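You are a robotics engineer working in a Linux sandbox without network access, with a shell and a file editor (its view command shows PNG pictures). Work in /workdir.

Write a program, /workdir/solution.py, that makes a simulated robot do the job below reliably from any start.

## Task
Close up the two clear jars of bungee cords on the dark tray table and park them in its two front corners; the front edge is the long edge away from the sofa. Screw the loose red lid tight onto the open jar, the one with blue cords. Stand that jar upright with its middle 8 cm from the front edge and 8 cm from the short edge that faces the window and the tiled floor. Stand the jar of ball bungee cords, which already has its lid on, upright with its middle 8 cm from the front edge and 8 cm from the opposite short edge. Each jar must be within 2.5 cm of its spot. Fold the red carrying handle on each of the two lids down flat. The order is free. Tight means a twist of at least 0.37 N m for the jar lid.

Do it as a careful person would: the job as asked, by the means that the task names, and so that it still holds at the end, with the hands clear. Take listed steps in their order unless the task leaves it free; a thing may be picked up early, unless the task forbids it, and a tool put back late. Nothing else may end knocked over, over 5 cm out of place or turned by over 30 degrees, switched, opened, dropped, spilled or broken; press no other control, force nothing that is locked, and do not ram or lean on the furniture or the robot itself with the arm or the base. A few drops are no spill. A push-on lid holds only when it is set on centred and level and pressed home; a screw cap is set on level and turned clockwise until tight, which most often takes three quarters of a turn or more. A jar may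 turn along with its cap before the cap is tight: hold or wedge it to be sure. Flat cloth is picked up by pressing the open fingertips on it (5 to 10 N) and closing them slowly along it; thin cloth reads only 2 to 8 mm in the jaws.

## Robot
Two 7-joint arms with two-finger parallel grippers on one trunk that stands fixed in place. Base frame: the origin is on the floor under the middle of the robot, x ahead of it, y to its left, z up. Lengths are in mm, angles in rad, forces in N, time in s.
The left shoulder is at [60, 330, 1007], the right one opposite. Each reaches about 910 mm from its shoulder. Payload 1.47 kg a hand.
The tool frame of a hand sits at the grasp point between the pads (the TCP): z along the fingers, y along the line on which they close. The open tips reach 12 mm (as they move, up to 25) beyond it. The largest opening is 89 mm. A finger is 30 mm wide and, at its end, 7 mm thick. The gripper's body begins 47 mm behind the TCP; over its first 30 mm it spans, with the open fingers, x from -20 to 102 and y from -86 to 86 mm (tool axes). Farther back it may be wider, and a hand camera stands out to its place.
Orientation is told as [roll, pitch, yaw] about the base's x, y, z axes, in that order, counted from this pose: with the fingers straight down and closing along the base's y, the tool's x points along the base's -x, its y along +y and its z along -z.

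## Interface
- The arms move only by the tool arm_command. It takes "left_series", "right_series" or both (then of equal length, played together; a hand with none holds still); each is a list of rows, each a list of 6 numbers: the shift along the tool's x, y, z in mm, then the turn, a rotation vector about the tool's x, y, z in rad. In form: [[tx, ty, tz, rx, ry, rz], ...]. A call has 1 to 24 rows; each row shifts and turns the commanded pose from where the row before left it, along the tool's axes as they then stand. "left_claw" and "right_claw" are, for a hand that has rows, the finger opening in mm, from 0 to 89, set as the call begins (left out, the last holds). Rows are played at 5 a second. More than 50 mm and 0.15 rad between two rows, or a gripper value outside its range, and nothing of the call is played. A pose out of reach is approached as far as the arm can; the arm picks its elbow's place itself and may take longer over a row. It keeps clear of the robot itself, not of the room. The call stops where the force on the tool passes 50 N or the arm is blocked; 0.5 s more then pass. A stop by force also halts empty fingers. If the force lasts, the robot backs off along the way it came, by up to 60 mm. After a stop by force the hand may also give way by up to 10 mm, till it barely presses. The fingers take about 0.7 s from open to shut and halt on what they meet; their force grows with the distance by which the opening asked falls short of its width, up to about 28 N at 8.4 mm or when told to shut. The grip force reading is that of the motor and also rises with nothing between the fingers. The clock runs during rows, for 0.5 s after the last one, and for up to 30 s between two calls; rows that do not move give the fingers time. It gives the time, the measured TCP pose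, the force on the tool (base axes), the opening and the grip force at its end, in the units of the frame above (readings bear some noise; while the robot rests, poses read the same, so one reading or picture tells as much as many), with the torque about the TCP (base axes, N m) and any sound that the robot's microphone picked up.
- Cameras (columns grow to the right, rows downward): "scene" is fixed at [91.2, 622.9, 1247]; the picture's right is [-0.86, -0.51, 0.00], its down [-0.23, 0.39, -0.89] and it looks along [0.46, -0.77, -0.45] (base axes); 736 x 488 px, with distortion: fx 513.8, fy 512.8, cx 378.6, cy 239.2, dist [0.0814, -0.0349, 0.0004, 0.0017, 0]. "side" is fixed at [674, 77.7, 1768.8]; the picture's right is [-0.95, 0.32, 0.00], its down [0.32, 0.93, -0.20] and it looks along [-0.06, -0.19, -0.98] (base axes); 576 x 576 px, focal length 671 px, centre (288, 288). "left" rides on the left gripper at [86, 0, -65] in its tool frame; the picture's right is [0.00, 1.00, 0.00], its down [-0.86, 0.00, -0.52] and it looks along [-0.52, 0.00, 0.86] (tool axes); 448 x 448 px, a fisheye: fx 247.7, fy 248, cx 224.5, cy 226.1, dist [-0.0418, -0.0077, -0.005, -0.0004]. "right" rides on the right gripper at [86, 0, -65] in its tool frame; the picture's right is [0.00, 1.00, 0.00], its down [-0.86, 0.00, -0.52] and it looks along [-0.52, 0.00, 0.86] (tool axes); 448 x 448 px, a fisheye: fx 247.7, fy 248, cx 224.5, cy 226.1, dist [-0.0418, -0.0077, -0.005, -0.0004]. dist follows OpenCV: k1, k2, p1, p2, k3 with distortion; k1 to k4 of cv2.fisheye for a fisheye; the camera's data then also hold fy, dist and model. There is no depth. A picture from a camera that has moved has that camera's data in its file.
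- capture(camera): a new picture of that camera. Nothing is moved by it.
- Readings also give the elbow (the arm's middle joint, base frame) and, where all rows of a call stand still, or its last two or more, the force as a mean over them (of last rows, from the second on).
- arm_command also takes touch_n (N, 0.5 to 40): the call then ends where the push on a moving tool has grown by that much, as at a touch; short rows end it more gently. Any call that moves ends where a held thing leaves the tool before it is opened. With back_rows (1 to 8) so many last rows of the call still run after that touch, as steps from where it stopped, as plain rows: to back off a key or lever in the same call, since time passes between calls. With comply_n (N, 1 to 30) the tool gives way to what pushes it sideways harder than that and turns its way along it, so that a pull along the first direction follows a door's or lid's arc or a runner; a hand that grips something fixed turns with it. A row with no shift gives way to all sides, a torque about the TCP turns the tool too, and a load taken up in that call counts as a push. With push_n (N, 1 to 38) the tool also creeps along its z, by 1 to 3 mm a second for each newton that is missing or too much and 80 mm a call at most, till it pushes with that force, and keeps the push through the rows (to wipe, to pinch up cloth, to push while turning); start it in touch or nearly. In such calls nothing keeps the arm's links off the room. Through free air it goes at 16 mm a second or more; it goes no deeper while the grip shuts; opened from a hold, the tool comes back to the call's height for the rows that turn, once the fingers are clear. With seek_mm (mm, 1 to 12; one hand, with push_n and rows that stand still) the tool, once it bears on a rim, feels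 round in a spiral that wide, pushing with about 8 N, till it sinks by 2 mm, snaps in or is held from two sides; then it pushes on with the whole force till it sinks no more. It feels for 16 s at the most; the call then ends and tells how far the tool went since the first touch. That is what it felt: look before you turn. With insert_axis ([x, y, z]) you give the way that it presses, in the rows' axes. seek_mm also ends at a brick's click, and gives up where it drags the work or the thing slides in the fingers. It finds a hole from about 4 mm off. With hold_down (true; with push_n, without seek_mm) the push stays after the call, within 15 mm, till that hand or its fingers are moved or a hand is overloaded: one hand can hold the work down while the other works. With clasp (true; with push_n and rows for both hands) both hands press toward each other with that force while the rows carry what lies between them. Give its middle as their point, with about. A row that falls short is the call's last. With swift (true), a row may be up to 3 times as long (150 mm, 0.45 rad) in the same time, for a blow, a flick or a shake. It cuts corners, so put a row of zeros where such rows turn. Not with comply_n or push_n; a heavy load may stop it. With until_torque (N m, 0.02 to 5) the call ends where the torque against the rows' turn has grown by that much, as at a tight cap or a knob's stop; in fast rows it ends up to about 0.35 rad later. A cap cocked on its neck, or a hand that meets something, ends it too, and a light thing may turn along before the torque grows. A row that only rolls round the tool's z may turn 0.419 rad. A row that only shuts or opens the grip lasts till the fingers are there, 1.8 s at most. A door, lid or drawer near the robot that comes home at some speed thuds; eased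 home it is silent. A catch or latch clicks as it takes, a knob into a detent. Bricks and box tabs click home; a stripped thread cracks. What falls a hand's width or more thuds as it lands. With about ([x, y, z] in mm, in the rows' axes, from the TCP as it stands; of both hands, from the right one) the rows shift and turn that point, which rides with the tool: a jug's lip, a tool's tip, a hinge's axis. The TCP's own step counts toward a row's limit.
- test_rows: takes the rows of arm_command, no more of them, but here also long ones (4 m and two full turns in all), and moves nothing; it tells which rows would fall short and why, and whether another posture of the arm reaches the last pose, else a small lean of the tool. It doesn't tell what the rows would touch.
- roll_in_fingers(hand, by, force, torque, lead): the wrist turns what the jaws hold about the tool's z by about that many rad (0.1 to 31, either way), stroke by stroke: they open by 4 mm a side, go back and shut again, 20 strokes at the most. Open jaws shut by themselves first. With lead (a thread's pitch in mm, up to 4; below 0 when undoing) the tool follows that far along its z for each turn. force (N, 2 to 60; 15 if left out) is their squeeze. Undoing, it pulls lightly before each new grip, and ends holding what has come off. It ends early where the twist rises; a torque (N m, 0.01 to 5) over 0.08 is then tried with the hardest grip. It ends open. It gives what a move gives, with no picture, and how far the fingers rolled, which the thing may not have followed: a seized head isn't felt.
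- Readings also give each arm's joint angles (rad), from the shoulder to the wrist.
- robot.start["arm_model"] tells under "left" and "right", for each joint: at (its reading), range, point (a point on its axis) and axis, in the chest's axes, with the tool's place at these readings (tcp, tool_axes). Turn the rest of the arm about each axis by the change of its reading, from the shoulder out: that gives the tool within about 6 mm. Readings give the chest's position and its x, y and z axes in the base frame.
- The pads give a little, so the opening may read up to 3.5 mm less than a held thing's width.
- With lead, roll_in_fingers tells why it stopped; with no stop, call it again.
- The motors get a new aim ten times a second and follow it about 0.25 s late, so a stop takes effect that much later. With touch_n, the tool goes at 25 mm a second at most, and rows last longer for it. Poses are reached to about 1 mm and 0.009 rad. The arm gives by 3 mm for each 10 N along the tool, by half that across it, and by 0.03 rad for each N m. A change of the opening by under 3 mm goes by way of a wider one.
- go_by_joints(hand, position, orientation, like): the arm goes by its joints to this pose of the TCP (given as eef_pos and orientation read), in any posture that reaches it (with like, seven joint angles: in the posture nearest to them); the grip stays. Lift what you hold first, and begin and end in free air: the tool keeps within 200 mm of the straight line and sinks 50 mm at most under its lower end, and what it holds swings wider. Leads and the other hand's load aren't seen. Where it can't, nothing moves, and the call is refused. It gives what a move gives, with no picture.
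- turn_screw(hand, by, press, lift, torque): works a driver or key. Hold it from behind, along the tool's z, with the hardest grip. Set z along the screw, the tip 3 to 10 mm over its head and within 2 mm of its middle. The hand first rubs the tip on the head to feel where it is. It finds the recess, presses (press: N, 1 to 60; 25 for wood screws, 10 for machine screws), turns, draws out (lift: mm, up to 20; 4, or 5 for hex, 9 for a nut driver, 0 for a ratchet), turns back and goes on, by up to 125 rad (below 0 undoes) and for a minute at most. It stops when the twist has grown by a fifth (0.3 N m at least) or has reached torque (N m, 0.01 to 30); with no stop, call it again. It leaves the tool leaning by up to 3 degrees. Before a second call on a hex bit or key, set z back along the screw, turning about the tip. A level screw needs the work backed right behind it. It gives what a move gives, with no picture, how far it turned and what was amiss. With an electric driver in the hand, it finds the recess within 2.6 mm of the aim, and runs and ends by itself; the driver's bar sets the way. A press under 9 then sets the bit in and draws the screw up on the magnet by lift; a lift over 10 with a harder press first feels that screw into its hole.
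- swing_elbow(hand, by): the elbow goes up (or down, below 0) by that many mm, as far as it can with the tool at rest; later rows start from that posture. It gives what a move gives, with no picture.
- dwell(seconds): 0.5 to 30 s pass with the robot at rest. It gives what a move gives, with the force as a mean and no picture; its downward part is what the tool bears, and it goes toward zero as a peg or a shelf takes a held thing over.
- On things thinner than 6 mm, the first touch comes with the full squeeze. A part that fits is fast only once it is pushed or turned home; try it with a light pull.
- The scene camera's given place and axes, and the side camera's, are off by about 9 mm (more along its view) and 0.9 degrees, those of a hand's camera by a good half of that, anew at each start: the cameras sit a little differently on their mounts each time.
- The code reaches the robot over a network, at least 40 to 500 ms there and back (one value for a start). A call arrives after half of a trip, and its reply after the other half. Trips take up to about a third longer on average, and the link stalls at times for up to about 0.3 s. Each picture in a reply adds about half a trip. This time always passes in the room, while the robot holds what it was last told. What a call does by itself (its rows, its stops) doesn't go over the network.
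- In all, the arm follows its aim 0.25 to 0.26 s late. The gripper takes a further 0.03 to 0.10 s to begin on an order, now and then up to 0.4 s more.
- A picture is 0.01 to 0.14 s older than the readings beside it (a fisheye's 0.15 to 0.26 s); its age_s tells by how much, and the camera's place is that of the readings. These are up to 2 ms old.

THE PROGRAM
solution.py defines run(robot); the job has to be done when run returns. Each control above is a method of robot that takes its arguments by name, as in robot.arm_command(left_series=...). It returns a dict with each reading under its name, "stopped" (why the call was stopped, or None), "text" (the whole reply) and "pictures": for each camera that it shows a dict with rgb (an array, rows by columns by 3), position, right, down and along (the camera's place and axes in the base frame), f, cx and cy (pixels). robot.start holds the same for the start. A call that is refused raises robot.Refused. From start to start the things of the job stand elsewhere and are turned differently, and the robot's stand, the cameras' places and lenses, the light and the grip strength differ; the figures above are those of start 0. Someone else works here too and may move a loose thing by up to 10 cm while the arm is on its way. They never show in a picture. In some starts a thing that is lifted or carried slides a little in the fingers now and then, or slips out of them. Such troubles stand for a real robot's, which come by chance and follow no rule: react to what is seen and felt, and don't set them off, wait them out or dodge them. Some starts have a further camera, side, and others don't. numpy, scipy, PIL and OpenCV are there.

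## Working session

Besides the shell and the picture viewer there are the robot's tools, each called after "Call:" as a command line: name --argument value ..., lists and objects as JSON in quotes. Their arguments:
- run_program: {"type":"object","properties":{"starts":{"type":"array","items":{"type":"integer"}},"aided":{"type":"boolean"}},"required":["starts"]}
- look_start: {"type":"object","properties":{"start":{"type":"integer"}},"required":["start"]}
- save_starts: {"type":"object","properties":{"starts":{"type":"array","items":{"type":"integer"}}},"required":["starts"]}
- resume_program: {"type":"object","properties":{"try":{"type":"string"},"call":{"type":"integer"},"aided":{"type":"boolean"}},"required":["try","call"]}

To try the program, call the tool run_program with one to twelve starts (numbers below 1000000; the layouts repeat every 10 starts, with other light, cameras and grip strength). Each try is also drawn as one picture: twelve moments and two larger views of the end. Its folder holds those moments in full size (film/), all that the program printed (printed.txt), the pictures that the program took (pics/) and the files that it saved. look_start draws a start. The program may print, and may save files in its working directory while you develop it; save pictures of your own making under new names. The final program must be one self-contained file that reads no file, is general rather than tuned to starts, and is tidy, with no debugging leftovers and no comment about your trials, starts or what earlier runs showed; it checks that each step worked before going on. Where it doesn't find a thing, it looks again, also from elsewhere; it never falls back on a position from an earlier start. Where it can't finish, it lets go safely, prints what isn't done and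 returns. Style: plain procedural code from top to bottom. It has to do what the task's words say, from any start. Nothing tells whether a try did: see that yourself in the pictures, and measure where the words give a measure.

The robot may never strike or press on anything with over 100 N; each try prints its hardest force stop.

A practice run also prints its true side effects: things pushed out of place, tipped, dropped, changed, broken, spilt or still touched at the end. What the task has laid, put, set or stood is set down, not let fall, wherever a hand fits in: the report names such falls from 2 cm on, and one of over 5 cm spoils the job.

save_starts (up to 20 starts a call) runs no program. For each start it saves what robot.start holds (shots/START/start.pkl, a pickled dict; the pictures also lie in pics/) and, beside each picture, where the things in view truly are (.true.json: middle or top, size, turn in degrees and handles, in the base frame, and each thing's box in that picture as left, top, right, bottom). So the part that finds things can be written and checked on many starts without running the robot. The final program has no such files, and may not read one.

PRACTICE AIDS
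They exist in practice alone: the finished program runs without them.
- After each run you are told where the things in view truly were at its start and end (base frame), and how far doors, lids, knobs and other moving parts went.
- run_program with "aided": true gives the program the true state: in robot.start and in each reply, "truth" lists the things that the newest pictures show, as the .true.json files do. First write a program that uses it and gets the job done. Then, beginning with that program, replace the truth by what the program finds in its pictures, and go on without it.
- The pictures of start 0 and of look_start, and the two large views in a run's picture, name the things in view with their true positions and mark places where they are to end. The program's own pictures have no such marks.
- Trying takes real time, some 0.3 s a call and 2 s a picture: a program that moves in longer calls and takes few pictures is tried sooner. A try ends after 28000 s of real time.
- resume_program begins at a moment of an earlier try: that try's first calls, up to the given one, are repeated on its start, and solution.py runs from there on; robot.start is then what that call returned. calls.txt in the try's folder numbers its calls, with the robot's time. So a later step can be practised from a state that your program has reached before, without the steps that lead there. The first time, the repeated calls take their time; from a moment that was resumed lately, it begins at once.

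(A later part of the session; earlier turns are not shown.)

View /workdir/view/m_scene.png

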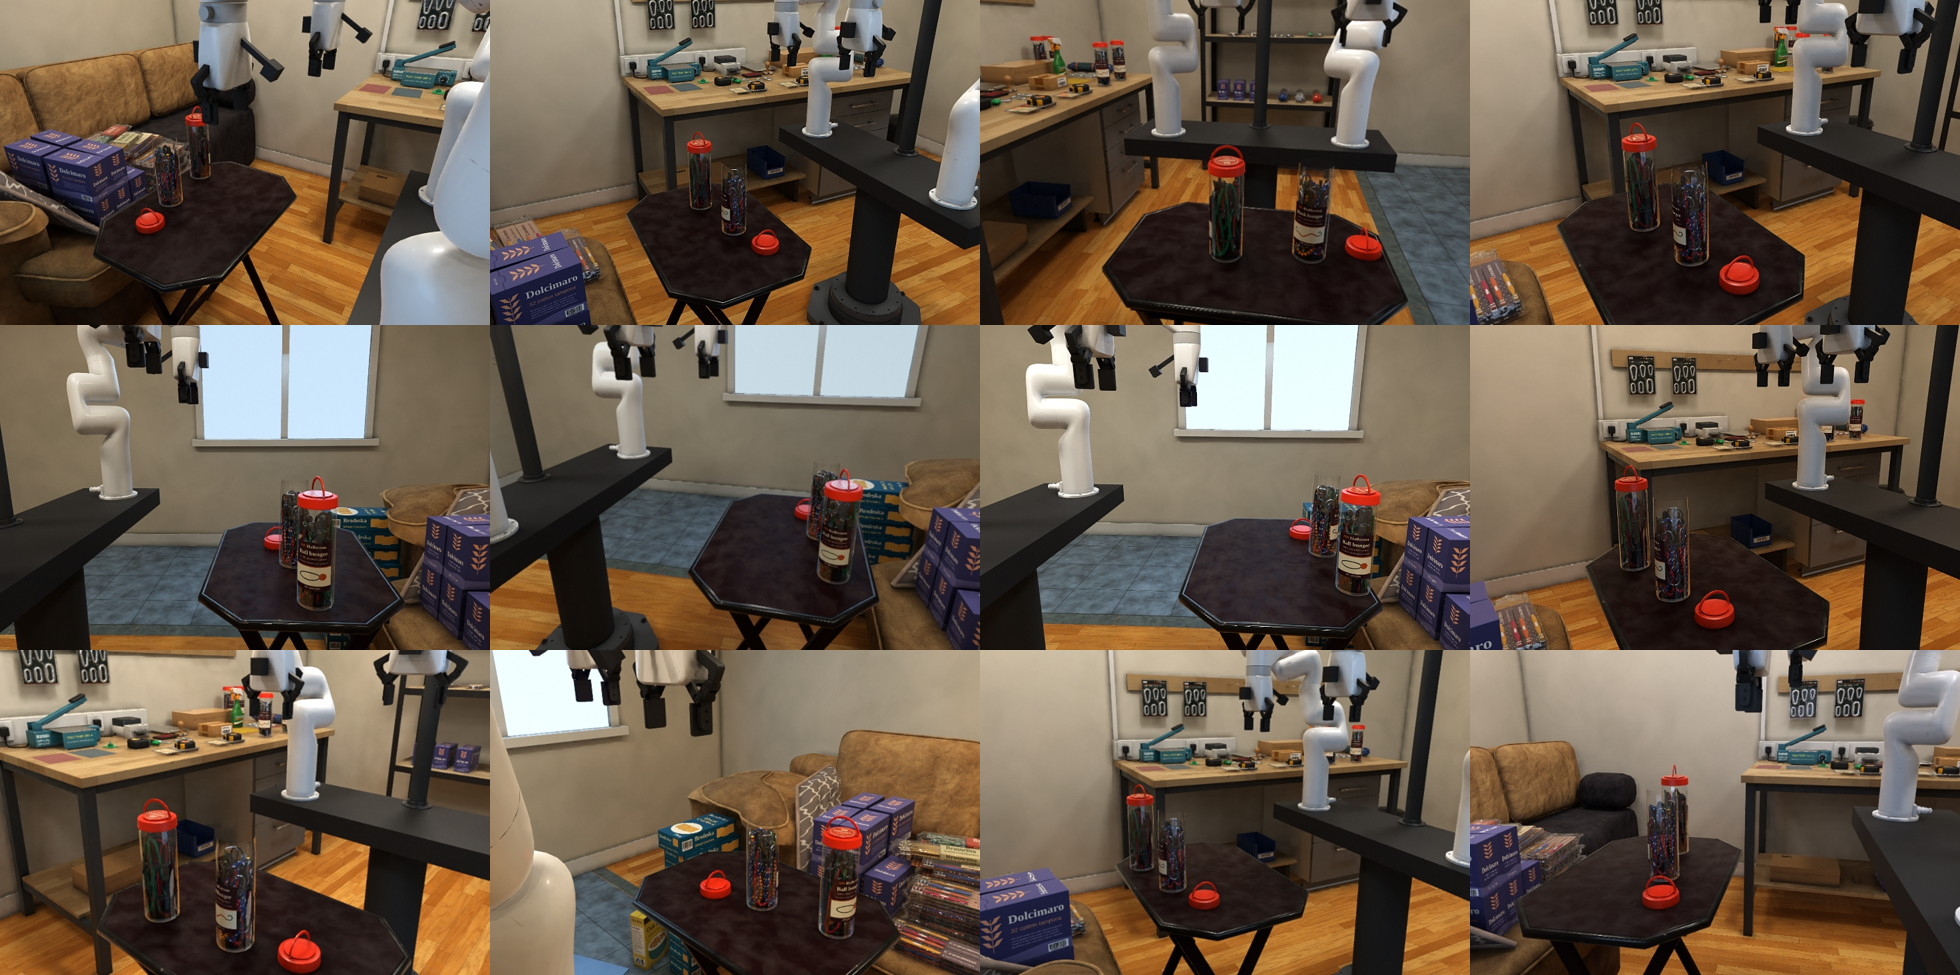

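View /workdir/view/m_left.png

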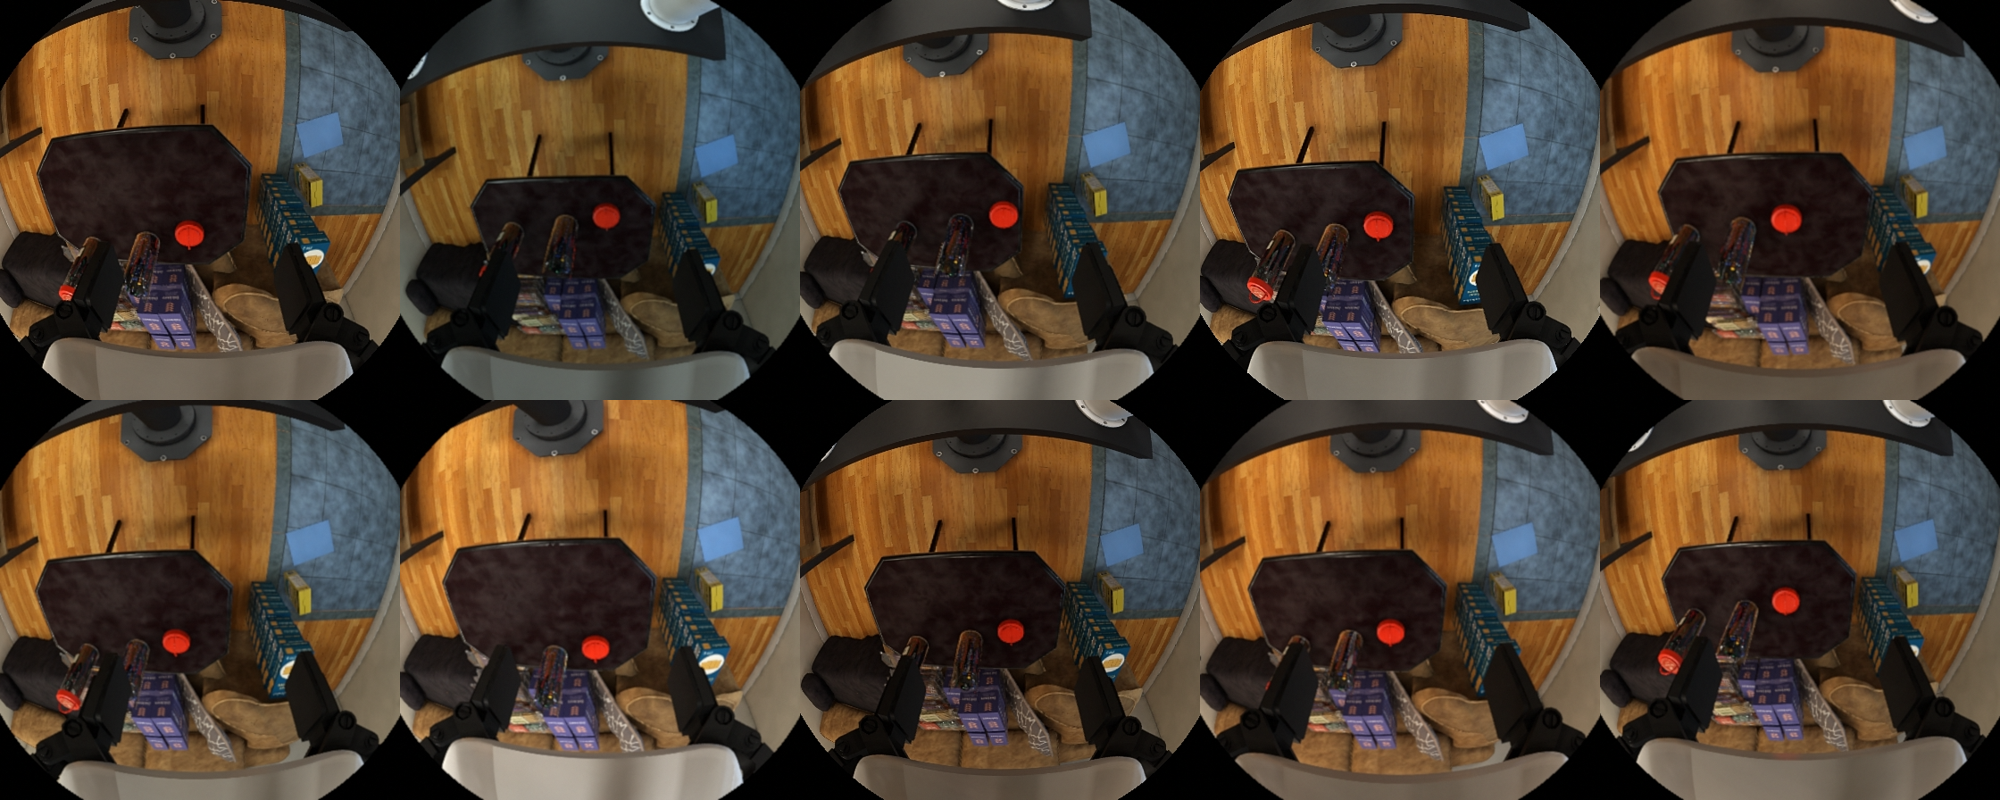

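View /workdir/view/m_side.png

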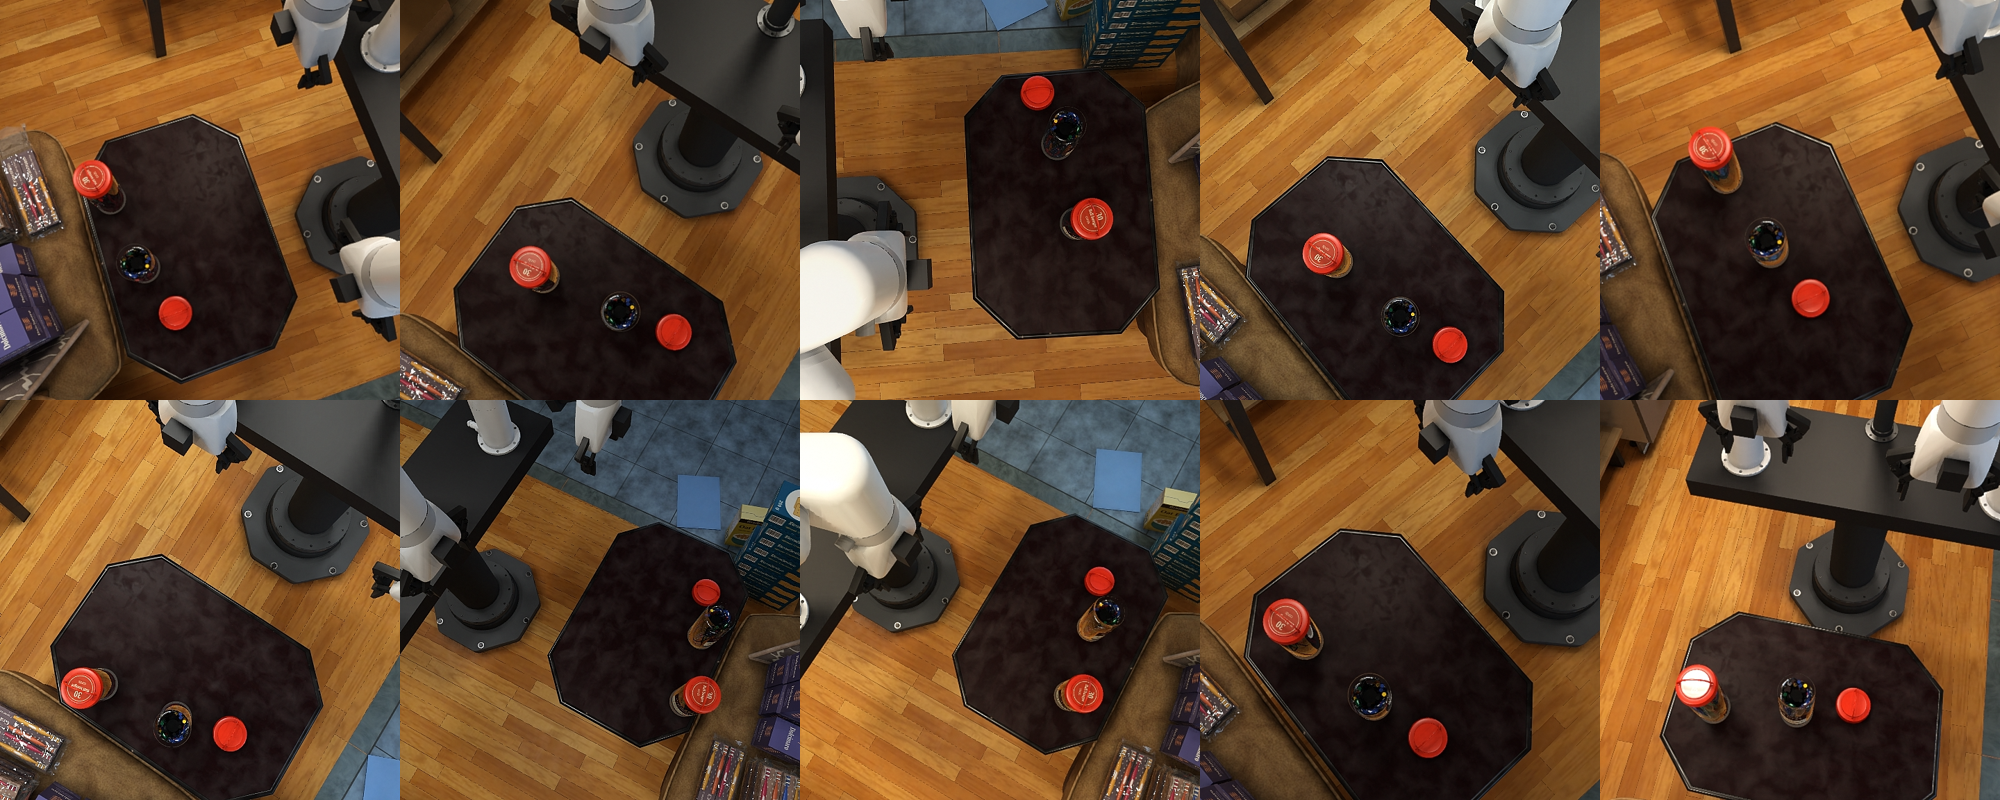

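```bash
cd /workdir; cat > /tmp/a.py <<'E'
import pickle,json,glob,numpy as np
from PIL import Image
ims=[]
for i in (2,3,7,8,9,11,13,18):
    im=Image.open(f'shots/{i}/pics/000_scene.png')
    T=json.load(open(f'shots/{i}/pics/000_scene.true.json'))['things']
    for n in ('ball bungee jar handle','blue-cord bungee jar handle','blue-cord bungee jar'):
        t=[t for t in T if t['name']==n and 'box' in t]
        if not t: ims.append(Image.new('RGB',(320,320))); continue
        b=t[0]['box']; cx=(b[0]+b[2])//2; cy=(b[1]+b[3])//2+10
        if n=='blue-cord bungee jar': cy=b[1]+25
        ims.append(im.crop((cx-45,cy-45,cx+45,cy+45)).resize((320,320),Image.BICUBIC))
M=Image.new('RGB',(320*6,320*4))
for k,im in enumerate(ims): M.paste(im,((k%6)*320,(k//6)*320))
M.save('view/z.png')
E
python3 /tmp/a.py
```

```text
(no output)
```

View /workdir/view/z.png

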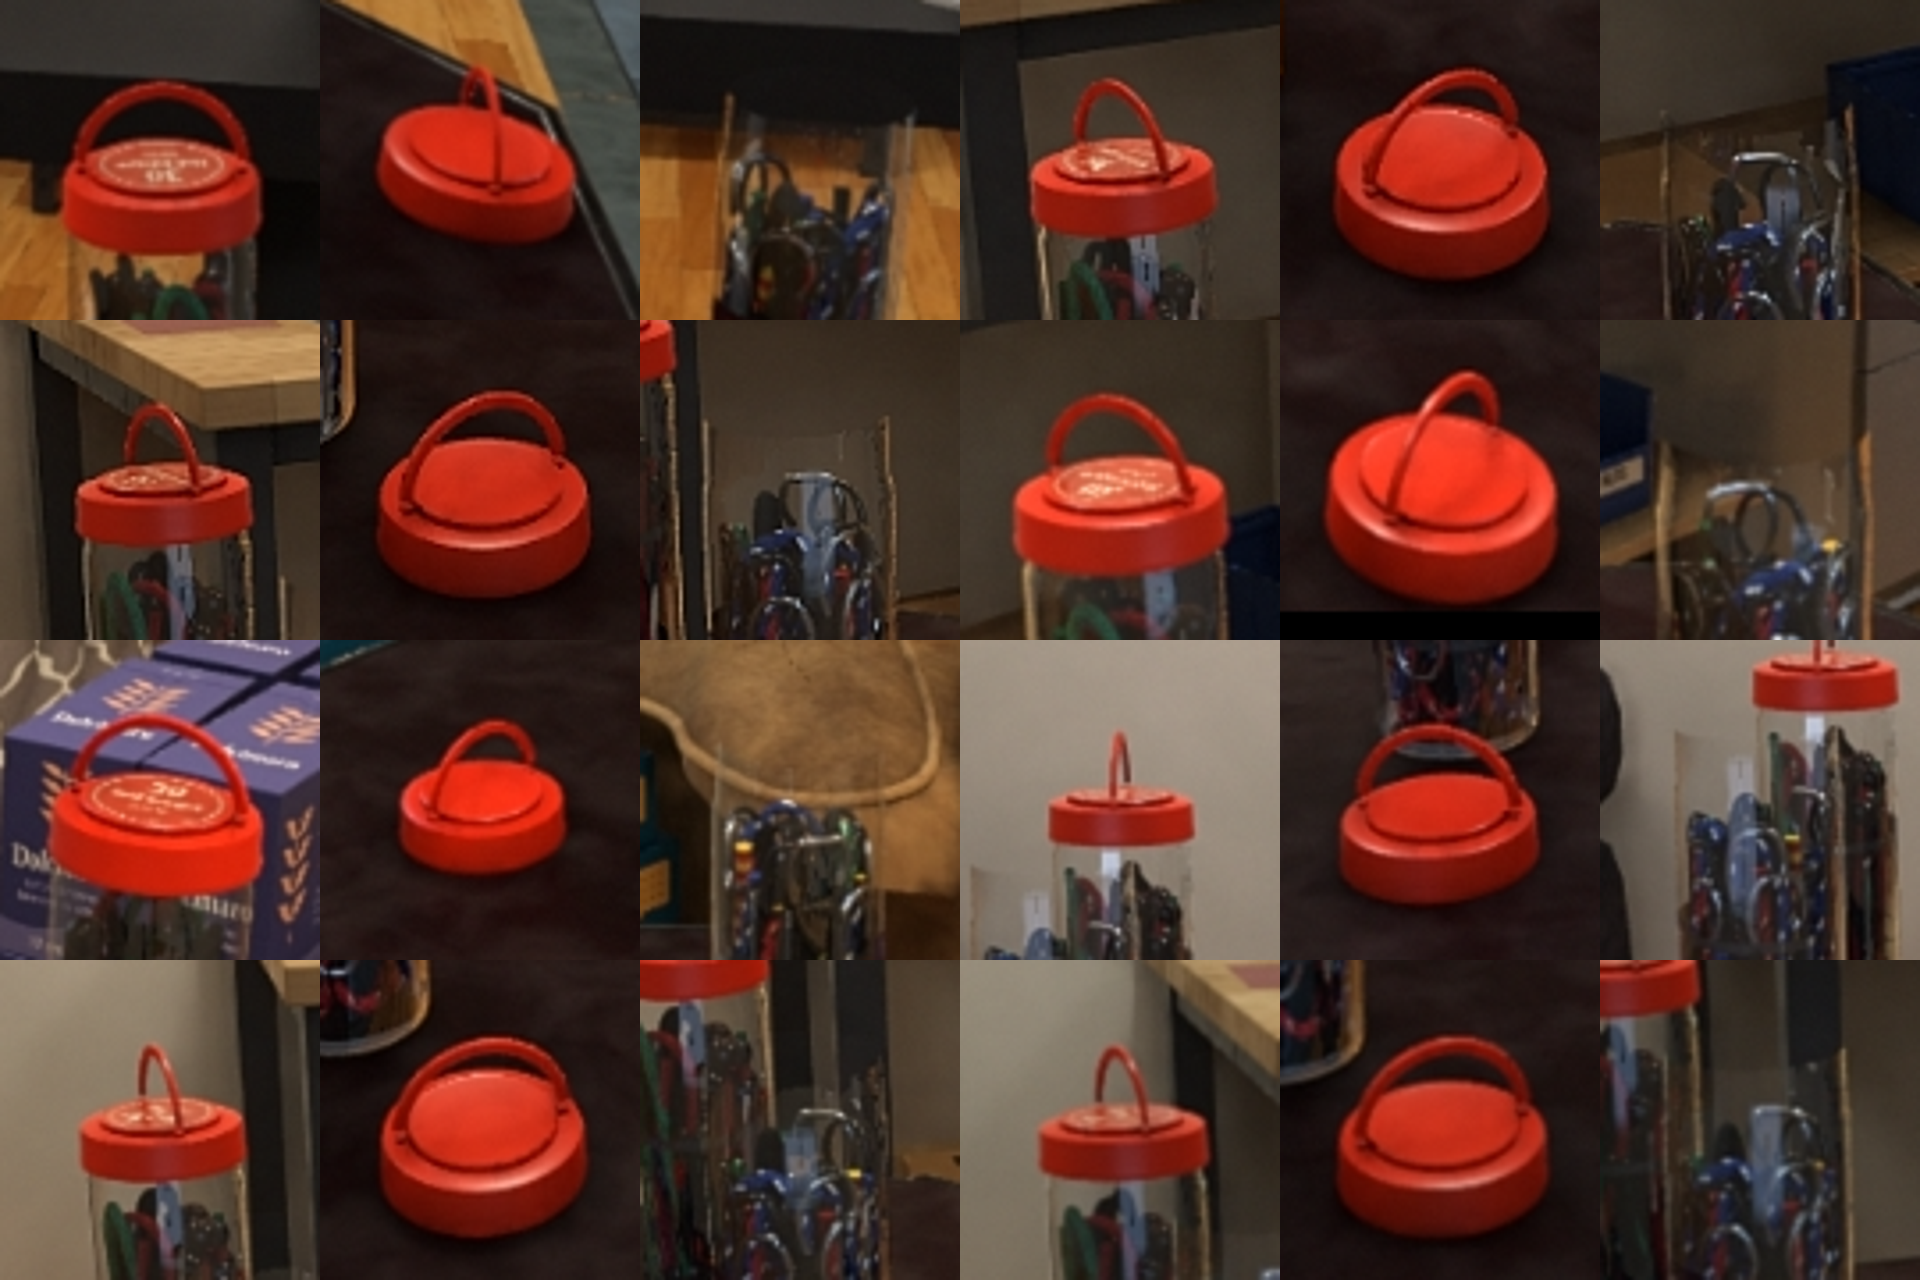

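```bash
mkdir -p /workdir/dev && cd /workdir/dev && cat > base.py <<'E'
import numpy as np, cv2, pickle
from scipy.spatial.transform import Rotation as Rot
from scipy.optimize import least_squares
np.set_printoptions(precision=2, suppress=True, linewidth=160)
R0 = np.diag([-1., 1., -1.])
UP = np.array([0, 0, 1.])
class S: pass
def note(r):
    S.last = r
    return r
def pose(hand, r=None):
    r = r or S.last
    return np.array(r[hand + '_eef_pos'], float), Rot.from_euler('xyz', r[hand + '_orientation']).as_matrix() @ R0
def joints(hand): return np.array(S.last[hand + '_joint angles'])
def rpy(R):
    import warnings
    with warnings.catch_warnings():
        warnings.simplefilter('ignore')
        return Rot.from_matrix(R @ R0).as_euler('xyz').tolist()
def rotz(a): return Rot.from_rotvec([0, 0, a]).as_matrix()
def aim(az, tilt, cam_up=False):
    """fingers lean by tilt from straight down toward azimuth az"""
    R = rotz(az) @ Rot.from_rotvec([0, -tilt, 0]).as_matrix() @ R0
    return R @ rotz(np.pi) if cam_up else R
def fk(hand, q):
    m = S.model[hand]
    R = np.eye(3); t = np.array([0, 0, 1007.]); pts = []; axes = []
    for p, a, d in zip(np.array(m['point']), np.array(m['axis']), q - np.array(m['at'])):
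        pts.append(R @ p + t); axes.append(R @ a)
        Q = cv2.Rodrigues(a / np.linalg.norm(a) * d)[0]
        t = t + R @ (p - Q @ p); R = R @ Q
    return R @ np.array(m['tcp']) + t, R @ np.array(m['tool_axes']).T, np.array(pts), np.array(axes)
def ik(hand, p, R, q0, it=80):
    lim = np.array(S.model[hand]['range']); q = np.array(q0, float)
    for i in range(it):
        P, Q, pts, ax = fk(hand, q)
        e = np.r_[(p - P) / 300, Rot.from_matrix(R @ Q.T).as_rotvec()]
        if np.abs(e).max() < 3e-4: return q
        J = np.vstack([np.cross(ax, P - pts).T / 300, ax.T])
        dq = J.T @ np.linalg.solve(J @ J.T + 1e-3 * np.eye(6), e)
        q = np.clip(q + dq * min(1, .4 / np.abs(dq).max()), lim[:, 0] + .08, lim[:, 1] - .08)
    return None
def rows_to(p0, Ra, way, step=40., turn=.13):
    rows = []
    for p1, Rb in way:
        v = Rot.from_matrix(Ra.T @ Rb).as_rotvec()
        n = int(max(1, np.ceil(np.linalg.norm(p1 - p0) / step), np.ceil(np.linalg.norm(v) / turn)))
        for k in range(n):
            Rk = Ra @ Rot.from_rotvec(v * k / n).as_matrix()
            rows.append(np.r_[Rk.T @ (p1 - p0) / n, v / n].tolist())
        p0, Ra = np.array(p1, float), Rb
    return rows
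def show(tag, hand, r=None):
    r = r or S.last
    print(tag, 't', r['time'], hand, r[hand + '_eef_pos'], r[hand + '_orientation'], 'F', r[hand + '_wrist_force'], 'T', r[hand + '_wrist_torque'], 'w', r[hand + '_grip_width'], r[hand + '_gripper_force'], 'q', np.round(r[hand + '_joint angles'], 2).tolist(), 'stop', r['stopped'])
def move(hand, p, R=None, step=40., turn=.13, claw=None, **kw):
    p0, Ra = pose(hand)
    rows = rows_to(p0, Ra, [(np.array(p, float), Ra if R is None else R)], step, turn)
    if claw is not None: kw[hand + '_claw'] = claw
    for i in range(0, len(rows), 24):
        r = note(S.robot.arm_command(**{hand + '_series': rows[i:i + 24]}, **kw))
        if r['stopped']: break
    return r
def grip(hand, w, n=4):
    return note(S.robot.arm_command(**{hand + '_series': [[0] * 6] * n, hand + '_claw': w}))
def jump(hand, p, R, like=None):
    kw = {} if like is None else {'like': [float(a) for a in like]}
    return note(S.robot.go_by_joints(hand=hand, position=[float(a) for a in p], orientation=rpy(R), **kw))
def snap(cam):
    r = S.robot.capture(camera=cam)
    if 'left_eef_pos' in r: S.last = r
    for t in r.get('truth') or []: S.T[t['name'] + ('' if t['name'] != 'jar lid' else '')] = t
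    return r['pictures'][cam]
def begin(robot):
    S.robot = robot; S.last = robot.start; S.T = {}
    S.model = robot.start.get('arm_model')
    for t in robot.start.get('truth') or []: S.T[t['name']] = t
E
cat > /tmp/a.py <<'E'
import sys; sys.path.insert(0,'/workdir/dev')
from base import *
s=pickle.load(open('/workdir/shots/0/start.pkl','rb')); S.model=s['arm_model']; S.last=s
for h in ('left','right'):
    print(fk(h,joints(h))[:2], pose(h))
    P,R,pts,ax=fk(h,np.zeros(7)); print(P,R,pts,ax,sep='\n')
rng=np.random.default_rng(0)
for h,xy in (('right',(798,-200)),('right',(527,-270)),('right',(560,0))):
  for tilt,up in ((70,False),(87,True)):
    az=np.arctan2(xy[1]+330,xy[0]-60)
    print(h,xy,tilt,up)
    out=[]
    for k in range(25):
        q0=rng.uniform(-2,2,7); q0[3]=abs(q0[3]); q0[:3]=[az+rng.normal()*.3,.5,rng.normal()*.3]; q0[4]*=1.5;q0[6]*=1.5
        q=ik(h,np.r_[xy,780.],aim(az,np.radians(tilt),up),q0)
        if q is not None: out.append(np.r_[q,fk(h,q)[2][[3,4],2]])
    out=np.array(sorted(out,key=lambda a:a[4])); print(out[::2])
E
python3 /tmp/a.py
```

```text
(array([ 444.43,  129.91, 1051.56]), array([[-1., -0., -0.],
       [-0.,  1., -0.],
       [ 0., -0., -1.]])) (array([ 444.3,  129.3, 1051.2]), array([[-1.,  0.,  0.],
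       [ 0.,  1.,  0.],
       [ 0.,  0., -1.]]))
[ -41.    329.95 1889.26]
[[-1.  0. -0.]
 [-0. -1. -0.]
 [-0. -0.  1.]]
[[  60.    330.   1007.  ]
 [  60.    330.   1007.  ]
 [  59.94  329.98 1299.99]
 [ 112.51  329.97 1300.02]
 [  35.05  329.98 1642.47]
 [  35.05  329.98 1642.47]
 [ -41.01  329.96 1739.46]]
[[ 0.  0. -1.]
 [-0.  1.  0.]
 [ 0. -0. -1.]
 [-0.  1. -0.]
 [ 0. -0. -1.]
 [-0.  1.  0.]
 [ 0.  0. -1.]]
(array([ 400.7 , -231.98, 1071.74]), array([[-1.,  0.,  0.],
       [ 0.,  1., -0.],
       [-0., -0., -1.]])) (array([ 400.6, -231.7, 1071.7]), array([[-1.,  0.,  0.],
       [ 0.,  1.,  0.],
       [ 0.,  0., -1.]]))
[ -40.81 -330.06 1889.3 ]
[[-1.  0.  0.]
 [-0. -1. -0.]
 [ 0. -0.  1.]]
[[  60.   -330.   1007.  ]
 [  60.   -330.   1007.  ]
 [  60.04 -329.96 1299.99]
 [ 112.58 -330.03 1300.  ]
 [  35.2  -329.97 1642.49]
 [  35.2  -329.97 1642.49]
 [ -40.77 -330.04 1739.5 ]]
[[ 0.  0.  1.]
 [-0.  1.  0.]
 [ 0.  0.  1.]
 [-0.  1. -0.]
 [ 0.  0.  1.]
 [-0.  1. -0.]
 [ 0. -0.  1.]]
right (798, -200) 70 False
[[   0.65    1.34   -0.78    1.59   -0.09   -0.85   -2.3  1038.41  816.86]
 [   0.07    1.15    0.16    1.6     0.02   -0.83    2.97 1078.01  794.07]
 [  -0.11    1.21    0.45    1.6     0.05   -0.83    2.68 1066.9   800.58]
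 [  -0.2     1.26    0.6     1.6     0.07   -0.84    2.51 1056.02  806.89]
 [  -0.25    1.29    0.68    1.59    0.08   -0.84    2.41 1048.46  811.24]]
right (798, -200) 87 True
[[   0.05    1.41    0.2     1.36   -0.09   -1.13   -0.17 1002.28  718.07]
 [   0.15    1.4     0.03    1.35   -0.01   -1.13   -0.03 1004.68  717.05]
 [   0.2     1.4    -0.04    1.35    0.02   -1.13    0.04 1004.62  717.06]
 [   0.41    1.44   -0.38    1.36    0.17   -1.11    0.32  995.78  720.77]
 [   0.64    1.6    -0.8     1.39    0.34   -1.05    0.7   963.18  734.72]]
right (527, -270) 70 False
[]
right (527, -270) 87 True
[[   0.55    0.64   -0.3     2.7    -2.97    1.66   -2.94 1212.33  867.13]
 [   0.8     0.7    -0.47    2.7    -2.87    1.63   -2.8  1199.99  864.37]
 [  -0.93    1.68    0.77    2.46   -0.67   -1.58   -1.2   937.36  765.46]
 [   1.18    1.68   -0.77    2.46    0.67   -1.58    1.2   937.46  765.31]
 [   1.18    1.68   -0.77    2.46    0.67   -1.58    1.2   937.45  765.31]
 [   1.22    1.72   -0.79    2.47    0.69   -1.55    1.25  927.11  768.83]
 [  -0.3     0.64    0.3     2.7     2.97    1.66    2.94 1212.32  867.12]]
right (560, 0) 70 False
[[   0.12    1.05    0.52    2.21   -0.01   -1.23    2.66 1113.26  801.14]
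 [   0.38    0.96    0.23    2.21   -0.     -1.23    2.94 1132.44  794.48]
 [   0.41    0.96    0.19    2.21   -0.     -1.23    2.97 1133.62  794.07]
 [   0.76    0.96   -0.19    2.21    0.     -1.23   -2.97 1133.62  794.06]
 [   1.09    1.07   -0.57    2.21    0.01   -1.23   -2.62 1108.77  802.67]]
right (560, 0) 87 True
[[   1.7     1.23   -0.93    2.24   -2.71    1.15   -2.33 1075.71  845.33]
 [   0.96    1.27   -0.4     2.01    0.21   -1.55    0.4  1046.92  722.96]
 [   1.4     1.59   -0.87    2.06    0.47   -1.38    0.98  966.65  750.44]]
```

```bash
cd /workdir/dev && cat > mk.sh <<'E'
#!/bin/sh
cd /workdir/dev; cat "$@" > ../solution.py
E
chmod +x mk.sh; cat > e1.py <<'E'
def run(robot):
    begin(robot)
    T = S.T
    blue = np.array(T['blue-cord bungee jar']['centre']); ball = np.array(T['ball bungee jar']['centre']); lid = np.array(T['blue-cord bungee jar handle']['pivot'])
    r = move('right', [380, -380, 1080]); show('a', 'right')
    print(r.keys(), list(r['pictures'])); print(r['text'])
    print(robot.test_rows(left_series=[[-600, 0, 0, 0, 0, 0]]))
    for tag, p, az, tilt in (('hi', [560, 150, 1060], 0, 0), ('hi2', [620, 0, 1060], -0.9, 0), ('hi3', [620, 100, 1060], -1.6, -0.3)):
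        move('left', p, aim(az, tilt)); show(tag, 'left'); snap('left')
    R = aim(-1.2, -0.5)
    for h in (1130, 1050):
        cam = np.r_[blue[:2], h]
        move('left', cam - R @ [86, 0, -65], R); show('top', 'left'); snap('left')
    R = aim(-1.2, 0)
    move('left', np.r_[blue[:2], 1000], R); snap('left')
    move('left', np.r_[blue[:2], 930], R); snap('left'); snap('scene')
    move('left', np.r_[blue[:2], 1000], R)
    move('left', np.r_[ball[:2], 1000], R); show('ball', 'left');snap('left')
    move('left', np.r_[ball[:2], 945], R); snap('left')
    move('left', np.r_[ball[:2], 1000], R)
    move('left', np.r_[lid[:2], 1000], aim(0, 0))
    move('left', np.r_[lid[:2], 800], aim(0, 0)); snap('left')
    move('left', np.r_[lid[:2], 740], aim(0, 0)); r = snap('left'); show('lid', 'left')
    print(robot.capture(camera='left').keys())
E
./mk.sh base.py e1.py
```

```text
(no output)
```

Call:
run_program --starts '[1]' --aided true

```text
start 1: the program ran to its end; ended at 21 s after 29 calls; force stops 0; side effects: none; picture: runs/002_start1/film.png
truly, at the start (base frame, mm): blue-cord bungee jar middle [655.0, 80.0, 767.0], turned -90.0 degrees; tray table top [707.0, 50.0, 660.0], turned -90.0 degrees; blue-cord bungee jar handle middle [617.0, 200.0, 702.0], turned to 90.0 degrees (shut 0.0, open 100.0); ball bungee jar middle [685.0, -100.0, 767.0], turned -90.0 degrees; ball bungee jar handle middle [685.0, -101.0, 899.0], turned to 90.0 degrees (shut 0.0, open 100.0); jar lid middle [685.0, -100.0, 868.0], turned -90.0 degrees
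truly, at the end (base frame, mm): blue-cord bungee jar middle [655.0, 80.0, 767.0], turned -90.0 degrees; tray table top [707.0, 50.0, 660.0], turned -90.0 degrees; blue-cord bungee jar handle middle [617.0, 200.0, 702.0], turned to 90.0 degrees (shut 0.0, open 100.0); ball bungee jar middle [685.0, -100.0, 767.0], turned -90.0 degrees; ball bungee jar handle middle [685.0, -101.0, 899.0], turned to 90.0 degrees (shut 0.0, open 100.0); jar lid middle [618.0, 200.0, 671.0], turned -90.0 degrees; strapped blue-cord bungee bundle middle [655.0, 80.0, 754.0], turned -2.0 degrees; strapped ball bungee bundle middle [685.0, -100.0, 754.0], turned -58.0 degrees; jar lid middle [685.0, -100.0, 868.0], turned -90.0 degrees
truly, parts that move: blue-cord bungee jar handle turns from 0 (shut) to 100 (open) degrees: 90 at the start, 90 to 90 on the way, 90 at the end; ball bungee jar handle turns from 0 (shut) to 100 (open) degrees: 90 at the start, 90 to 90 on the way, 90 at the end
-0.2, 1007.0]
chest axes: [[1.0, 0.0, 0.0], [0.0, 1.0, 0.0], [0.0, 0.0, 1.0]]
{'stopped': None, 'text': 'left hand would fall short: row 1 (row 1: the arm is stretched; short by 292.0 mm and 0.0 rad; no clear posture reaches the last pose from here)', 'left hand would fall short': 'row 1 (row 1: the arm is stretched; short by 292.0 mm and 0.0 rad; no clear posture reaches the last pose from here)', 'truth': [{'name': 'blue-cord bungee jar', 'centre': [655.0, 80.0, 767.0], 'size': [71.0, 71.0, 215.0], 'yaw': -90.0, 'tilt': 0, 'foot_top_z': [660.0, 875.0]}, {'name': 'tray table', 'top': [707.0, 50.0, 660.0], 'size': [540.0, 360.0], 'yaw': -90.0}, {'name': 'blue-cord bungee jar handle', 'centre': [617.0, 200.0, 702.0], 'handles': [[618.0, 200.0, 712.0]], 'moves': 'turns', 'axis': [-1.0, -0.03, 0.0], 'pivot':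 [618.0, 200.0, 681.0], 'now': 90.0, 'shut_open': [0.0, 100.0]}, {'name': 'ball bungee jar', 'centre': [685.0, -100.0, 767.0], 'size': [71.0, 71.0, 215.0], 'yaw': -90.0, 'tilt': 0, 'foot_top_z': [660.0, 875.0]}, {'name': 'ball bungee jar handle', 'centre': [685.0, -101.0, 899.0], 'handles': [[685.0, -100.0, 909.0]], 'moves': 'turns', 'axis': [0.21, -0.98, 0.0], 'pivot': [685.0, -100.0, 878.0], 'now': 90.0, 'shut_open': [0.0, 100.0]}], 'pictures': {}}
hi t 5.1 left [558.7, 150.5, 1059.6] [0.0, 0.0, 0.0] F [0.2, 0.1, -0.4] T [0.01, 0.0, 0.03] w 89.0 0.1 q [0.95, 0.22, -0.69, 1.56, 0.14, 1.41, -2.9] stop None
hi2 t 8.1 left [613.6, 19.9, 1060.3] [0.0, 0.0, -0.783] F [0.7, 0.5, -0.4] T [0.0, -0.01, 0.02] w 89.0 0.0 q [0.05, 1.06, 1.6, 0.74, -1.22, 1.96, -3.06] stop None
hi3 t 9.1 left [614.2, 20.4, 1060.2] [-0.002, 0.0, -0.801] F [-0.6, 0.4, -0.3] T [-0.01, 0.0, 0.01] w 89.0 0.1 q [0.06, 1.13, 1.78, 0.74, -1.41, 2.04, -3.06] stop None
top t 10.1 left [613.6, 20.7, 1059.8] [0.001, 0.009, -0.803] F [-0.4, -0.2, 0.1] T [-0.02, 0.03, 0.02] w 89.0 0.0 q [0.09, 1.18, 1.91, 0.72, -1.55, 2.1, -3.06] stop None
top t 10.9 left [613.7, 22.4, 1057.5] [0.003, 0.009, -0.803] F [0.9, -1.0, -0.2] T [0.01, 0.05, 0.02] w 89.0 0.2 q [0.07, 1.18, 1.92, 0.75, -1.54, 2.09, -3.05] stop None
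ball t 14.3 left [616.7, 28.5, 1047.5] [0.005, 0.009, -0.827] F [1.2, -0.3, -0.2] T [0.02, 0.0, -0.01] w 89.0 0.1 q [0.02, 1.21, 1.92, 0.82, -1.53, 2.08, -3.06] stop None
lid t 20.6 left [618.4, 201.8, 742.1] [0.0, 0.002, 0.0] F [0.4, -0.9, -0.2] T [-0.01, 0.03, -0.03] w 89.0 0.1 q [-0.75, 1.74, 1.67, 1.7, -1.73, 1.69, -2.22] stop None
dict_keys(['stopped', 'text', 'taken', 'truth', 'pictures'])
```

```bash
cd /workdir/runs/002_start1; ls . pics film; cat calls.txt | cut -c1-150 | head -12; head -30 printed.txt | cut -c1-600
```

```text
.:
calls.txt
film
film.png
pics
printed.txt
solution.py

film:
00_0s.png
01_0s.png
02_5s.png
03_5s.png
04_10s.png
05_10s.png
06_13s.png
07_13s.png
08_18s.png
09_18s.png
10_21s.png
11_21s.png

pics:
000_left.json
000_left.png
000_right.json
000_right.png
000_scene.json
000_scene.png
000_side.json
000_side.png
005_left.json
005_left.png
007_left.json
007_left.png
009_left.json
009_left.png
011_left.json
011_left.png
014_left.json
014_left.png
016_left.json
016_left.png
018_left.json
018_left.png
019_scene.json
019_scene.png
022_left.json
022_left.png
024_left.json
024_left.png
029_left.json
029_left.png
031_left.json
031_left.png
032_left.json
032_left.png
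1 2.6 s arm_command
2 2.6 s test_rows
3 5.1 s arm_command
4 5.2 s capture
5 8.1 s arm_command
6 8.2 s capture
7 9.1 s arm_command
8 9.2 s capture
9 10.1 s arm_command
10 10.2 s capture
11 10.9 s arm_command
12 11.0 s capture
a t 2.6 right [381.9, -379.7, 1079.8] [0.0, 0.0, 0.0] F [-0.2, -0.1, 0.3] T [0.01, -0.01, 0.01] w 88.7 0.0 q [0.81, -0.72, -0.65, 2.18, -0.41, 1.57, -2.85] stop None
dict_keys(['stopped', 'text', 'time', 'left_eef_pos', 'left_orientation', 'left_wrist_force', 'left_wrist_torque', 'left_grip_width', 'left_gripper_force', 'left_joint angles', 'left_elbow', 'right_eef_pos', 'right_orientation', 'right_wrist_force', 'right_wrist_torque', 'right_grip_width', 'right_gripper_force', 'right_joint angles', 'right_elbow', "right joints allow a turn about the tool's z of", 'chest position', 'chest axes', 'truth', 'pictures']) []
time: 2.6
left_eef_pos: [346.4, 182.6, 1127.1]
left_orientation: [0.0, 0.0, 0.0]
left_wrist_force: [-0.3, 0.1, 0.9]
left_wrist_torque: [-0.02, -0.01, 0.01]
left_grip_width: 89.0
left_gripper_force: 0.1
left_joint angles: [1.056, -0.56, -0.394, 2.044, -0.206, 1.621, -2.435]
left_elbow: [19.8, 439.3, 1280.4]
right_eef_pos: [381.9, -379.7, 1079.8]
right_orientation: [0.0, 0.0, 0.0]
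right_wrist_force: [-0.2, -0.1, 0.3]
right_wrist_torque: [0.01, -0.01, 0.01]
right_grip_width: 88.7
right_gripper_force: 0.0
right_joint angles: [0.81, -0.717, -0.651, 2.176, -0.41, 1.573, -2.854]
right_elbow: [-29.8, -468.2, 1253.8]
right joints allow a turn about the tool's z of: [6.283, -1.222]
chest position: [-0.2, -0.2, 1007.0]
chest axes: [[1.0, 0.0, 0.0], [0.0, 1.0, 0.0], [0.0, 0.0, 1.0]]
{'stopped': None, 'text': 'left hand would fall short: row 1 (row 1: the arm is stretched; short by 292.0 mm and 0.0 rad; no clear posture reaches the last pose from here)', 'left hand would fall short': 'row 1 (row 1: the arm is stretched; short by 292.0 mm and 0.0 rad; no clear posture reaches the last pose from here)', 'truth': [{'name': 'blue-cord bungee jar', 'centre': [655.0, 80.0, 767.0], 'size': [71.0, 71.0, 215.0], 'yaw': -90.0, 'tilt': 0, 'foot_top_z': [660.0, 875.0]}, {'name': 'tray table', 'top': [707.0, 50.0, 660.0], 'size': [540.0, 360.0], 'yaw': -90.0}, {'name': 'blue-cord bunge
hi t 5.1 left [558.7, 150.5, 1059.6] [0.0, 0.0, 0.0] F [0.2, 0.1, -0.4] T [0.01, 0.0, 0.03] w 89.0 0.1 q [0.95, 0.22, -0.69, 1.56, 0.14, 1.41, -2.9] stop None
hi2 t 8.1 left [613.6, 19.9, 1060.3] [0.0, 0.0, -0.783] F [0.7, 0.5, -0.4] T [0.0, -0.01, 0.02] w 89.0 0.0 q [0.05, 1.06, 1.6, 0.74, -1.22, 1.96, -3.06] stop None
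hi3 t 9.1 left [614.2, 20.4, 1060.2] [-0.002, 0.0, -0.801] F [-0.6, 0.4, -0.3] T [-0.01, 0.0, 0.01] w 89.0 0.1 q [0.06, 1.13, 1.78, 0.74, -1.41, 2.04, -3.06] stop None
top t 10.1 left [613.6, 20.7, 1059.8] [0.001, 0.009, -0.803] F [-0.4, -0.2, 0.1] T [-0.02, 0.03, 0.02] w 89.0 0.0 q [0.09, 1.18, 1.91, 0.72, -1.55, 2.1, -3.06] stop None
top t 10.9 left [613.7, 22.4, 1057.5] [0.003, 0.009, -0.803] F [0.9, -1.0, -0.2] T [0.01, 0.05, 0.02] w 89.0 0.2 q [0.07, 1.18, 1.92, 0.75, -1.54, 2.09, -3.05] stop None
ball t 14.3 left [616.7, 28.5, 1047.5] [0.005, 0.009, -0.827] F [1.2, -0.3, -0.2] T [0.02, 0.0, -0.01] w 89.0 0.1 q [0.02, 1.21, 1.92, 0.82, -1.53, 2.08, -3.06] stop None
lid t 20.6 left [618.4, 201.8, 742.1] [0.0, 0.002, 0.0] F [0.4, -0.9, -0.2] T [-0.01, 0.03, -0.03] w 89.0 0.1 q [-0.75, 1.74, 1.67, 1.7, -1.73, 1.69, -2.22] stop None
```

```bash
cd /workdir/dev && cat >> base.py <<'E'
def posture(hand, p, R, near=None):
    lim = np.array(S.model[hand]['range']); sh = np.array(S.model[hand]['point'][0])
    side = 1 if hand == 'right' else -1
    w = p - 250 * R[:, 2]; az = side * np.arctan2(w[1] - sh[1], w[0] - sh[0])
    best = None
    for sw in (0, -.7, .7):
        for q7 in (0, -2.4, 2.4):
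            q = ik(hand, p, R, [az - .7 * sw, .7, sw, 1.6, 0, .5, q7])
            if q is None: continue
            m = np.minimum(q - lim[:, 0], lim[:, 1] - q)
            c = (np.maximum(0, .6 - m) ** 2).sum() * 8 + .3 * q[2] ** 2 + .1 * q[4] ** 2 + (0 if near is None else .02 * ((q - near) ** 2).sum())
            if best is None or c < best[0]: best = c, q
    return None if best is None else best[1]
def hop(hand, p, R):
    p = np.array(p, float); q = posture(hand, p, R, joints(hand))
    print('  hop', hand, p, q)
    return jump(hand, p, R, q)
def radial(hand, xy):
    return np.arctan2(xy[1] - (330 if hand == 'left' else -330), xy[0] - 60)
E
cat > e1.py <<'E'
def run(robot):
    begin(robot)
    T = S.T
    blue = np.array(T['blue-cord bungee jar']['centre']); ball = np.array(T['ball bungee jar']['centre']); lid = np.array(T['blue-cord bungee jar handle']['pivot'])
    r = move('right', [400, -420, 1080], aim(.3, 0)); show('a', 'right')
    grip('right', 89, 2); show('a', 'right')
    C = np.array([86, 0, -65.])
    for k, (cam, daz) in enumerate((([620, 200, 1150], 0), ([700, 0, 1150], 0.), ([560, 0, 1150], .8), (np.r_[blue[:2], 1120], 0))):
        R = aim(radial('left', cam) + daz, .54, True)
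        hop('left', cam - R @ C, R); show('hi', 'left'); snap('left')
    cam = np.r_[blue[:2], 1030]
    move('left', cam - R @ C, R); show('top', 'left'); grip('left', 89, 2); show('top', 'left'); snap('left'); snap('scene')
    R = aim(radial('left', blue), 0, True)
    move('left', np.r_[blue[:2], 930], R); snap('left');  show('over', 'left')
    move('left', np.r_[blue[:2], 1000], R)
    R = aim(radial('left', ball), .54, True)
    move('left', np.r_[ball[:2], 1050] - R @ C, R); show('ball', 'left');snap('left')
    R = aim(radial('left', lid) + .5, .54, True)
    move('left', np.r_[lid[:2], 1080] - R @ C, R)
    R = aim(radial('left', lid) + .5, 0, True)
    move('left', np.r_[lid[:2], 1000], R)
    move('left', np.r_[lid[:2], 745], R); r = snap('left'); show('lid', 'left')
    move('left', np.r_[lid[:2], 1000], R)
    az = radial('right', ball) + .3
    R = aim(az, 1.28)
    p = np.r_[ball[:2], 780] - 120 * np.r_[np.cos(az), np.sin(az), 0]
    hop('right', p + [0, 0, 180], R); show('pre', 'right');  snap('right')
    move('right', p); show('pre', 'right');  snap('right'); snap('scene')
    move('right', np.r_[ball[:2], 780]); show('at', 'right');  snap('right'); snap('scene')
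    grip('right', 0); show('grip', 'right');
    note(robot.dwell(seconds=1)); show('grip', 'right');
    move('right', np.r_[ball[:2], 790]); note(robot.dwell(seconds=1)); show('lift', 'right'); snap('right'); print(S.T['ball bungee jar'])
    move('right', np.r_[ball[:2], 770], touch_n=2); show('down', 'right'); print(S.last['text'][:300])
    grip('right', 89)
E
./mk.sh base.py e1.py
```

```text
(no output)
```

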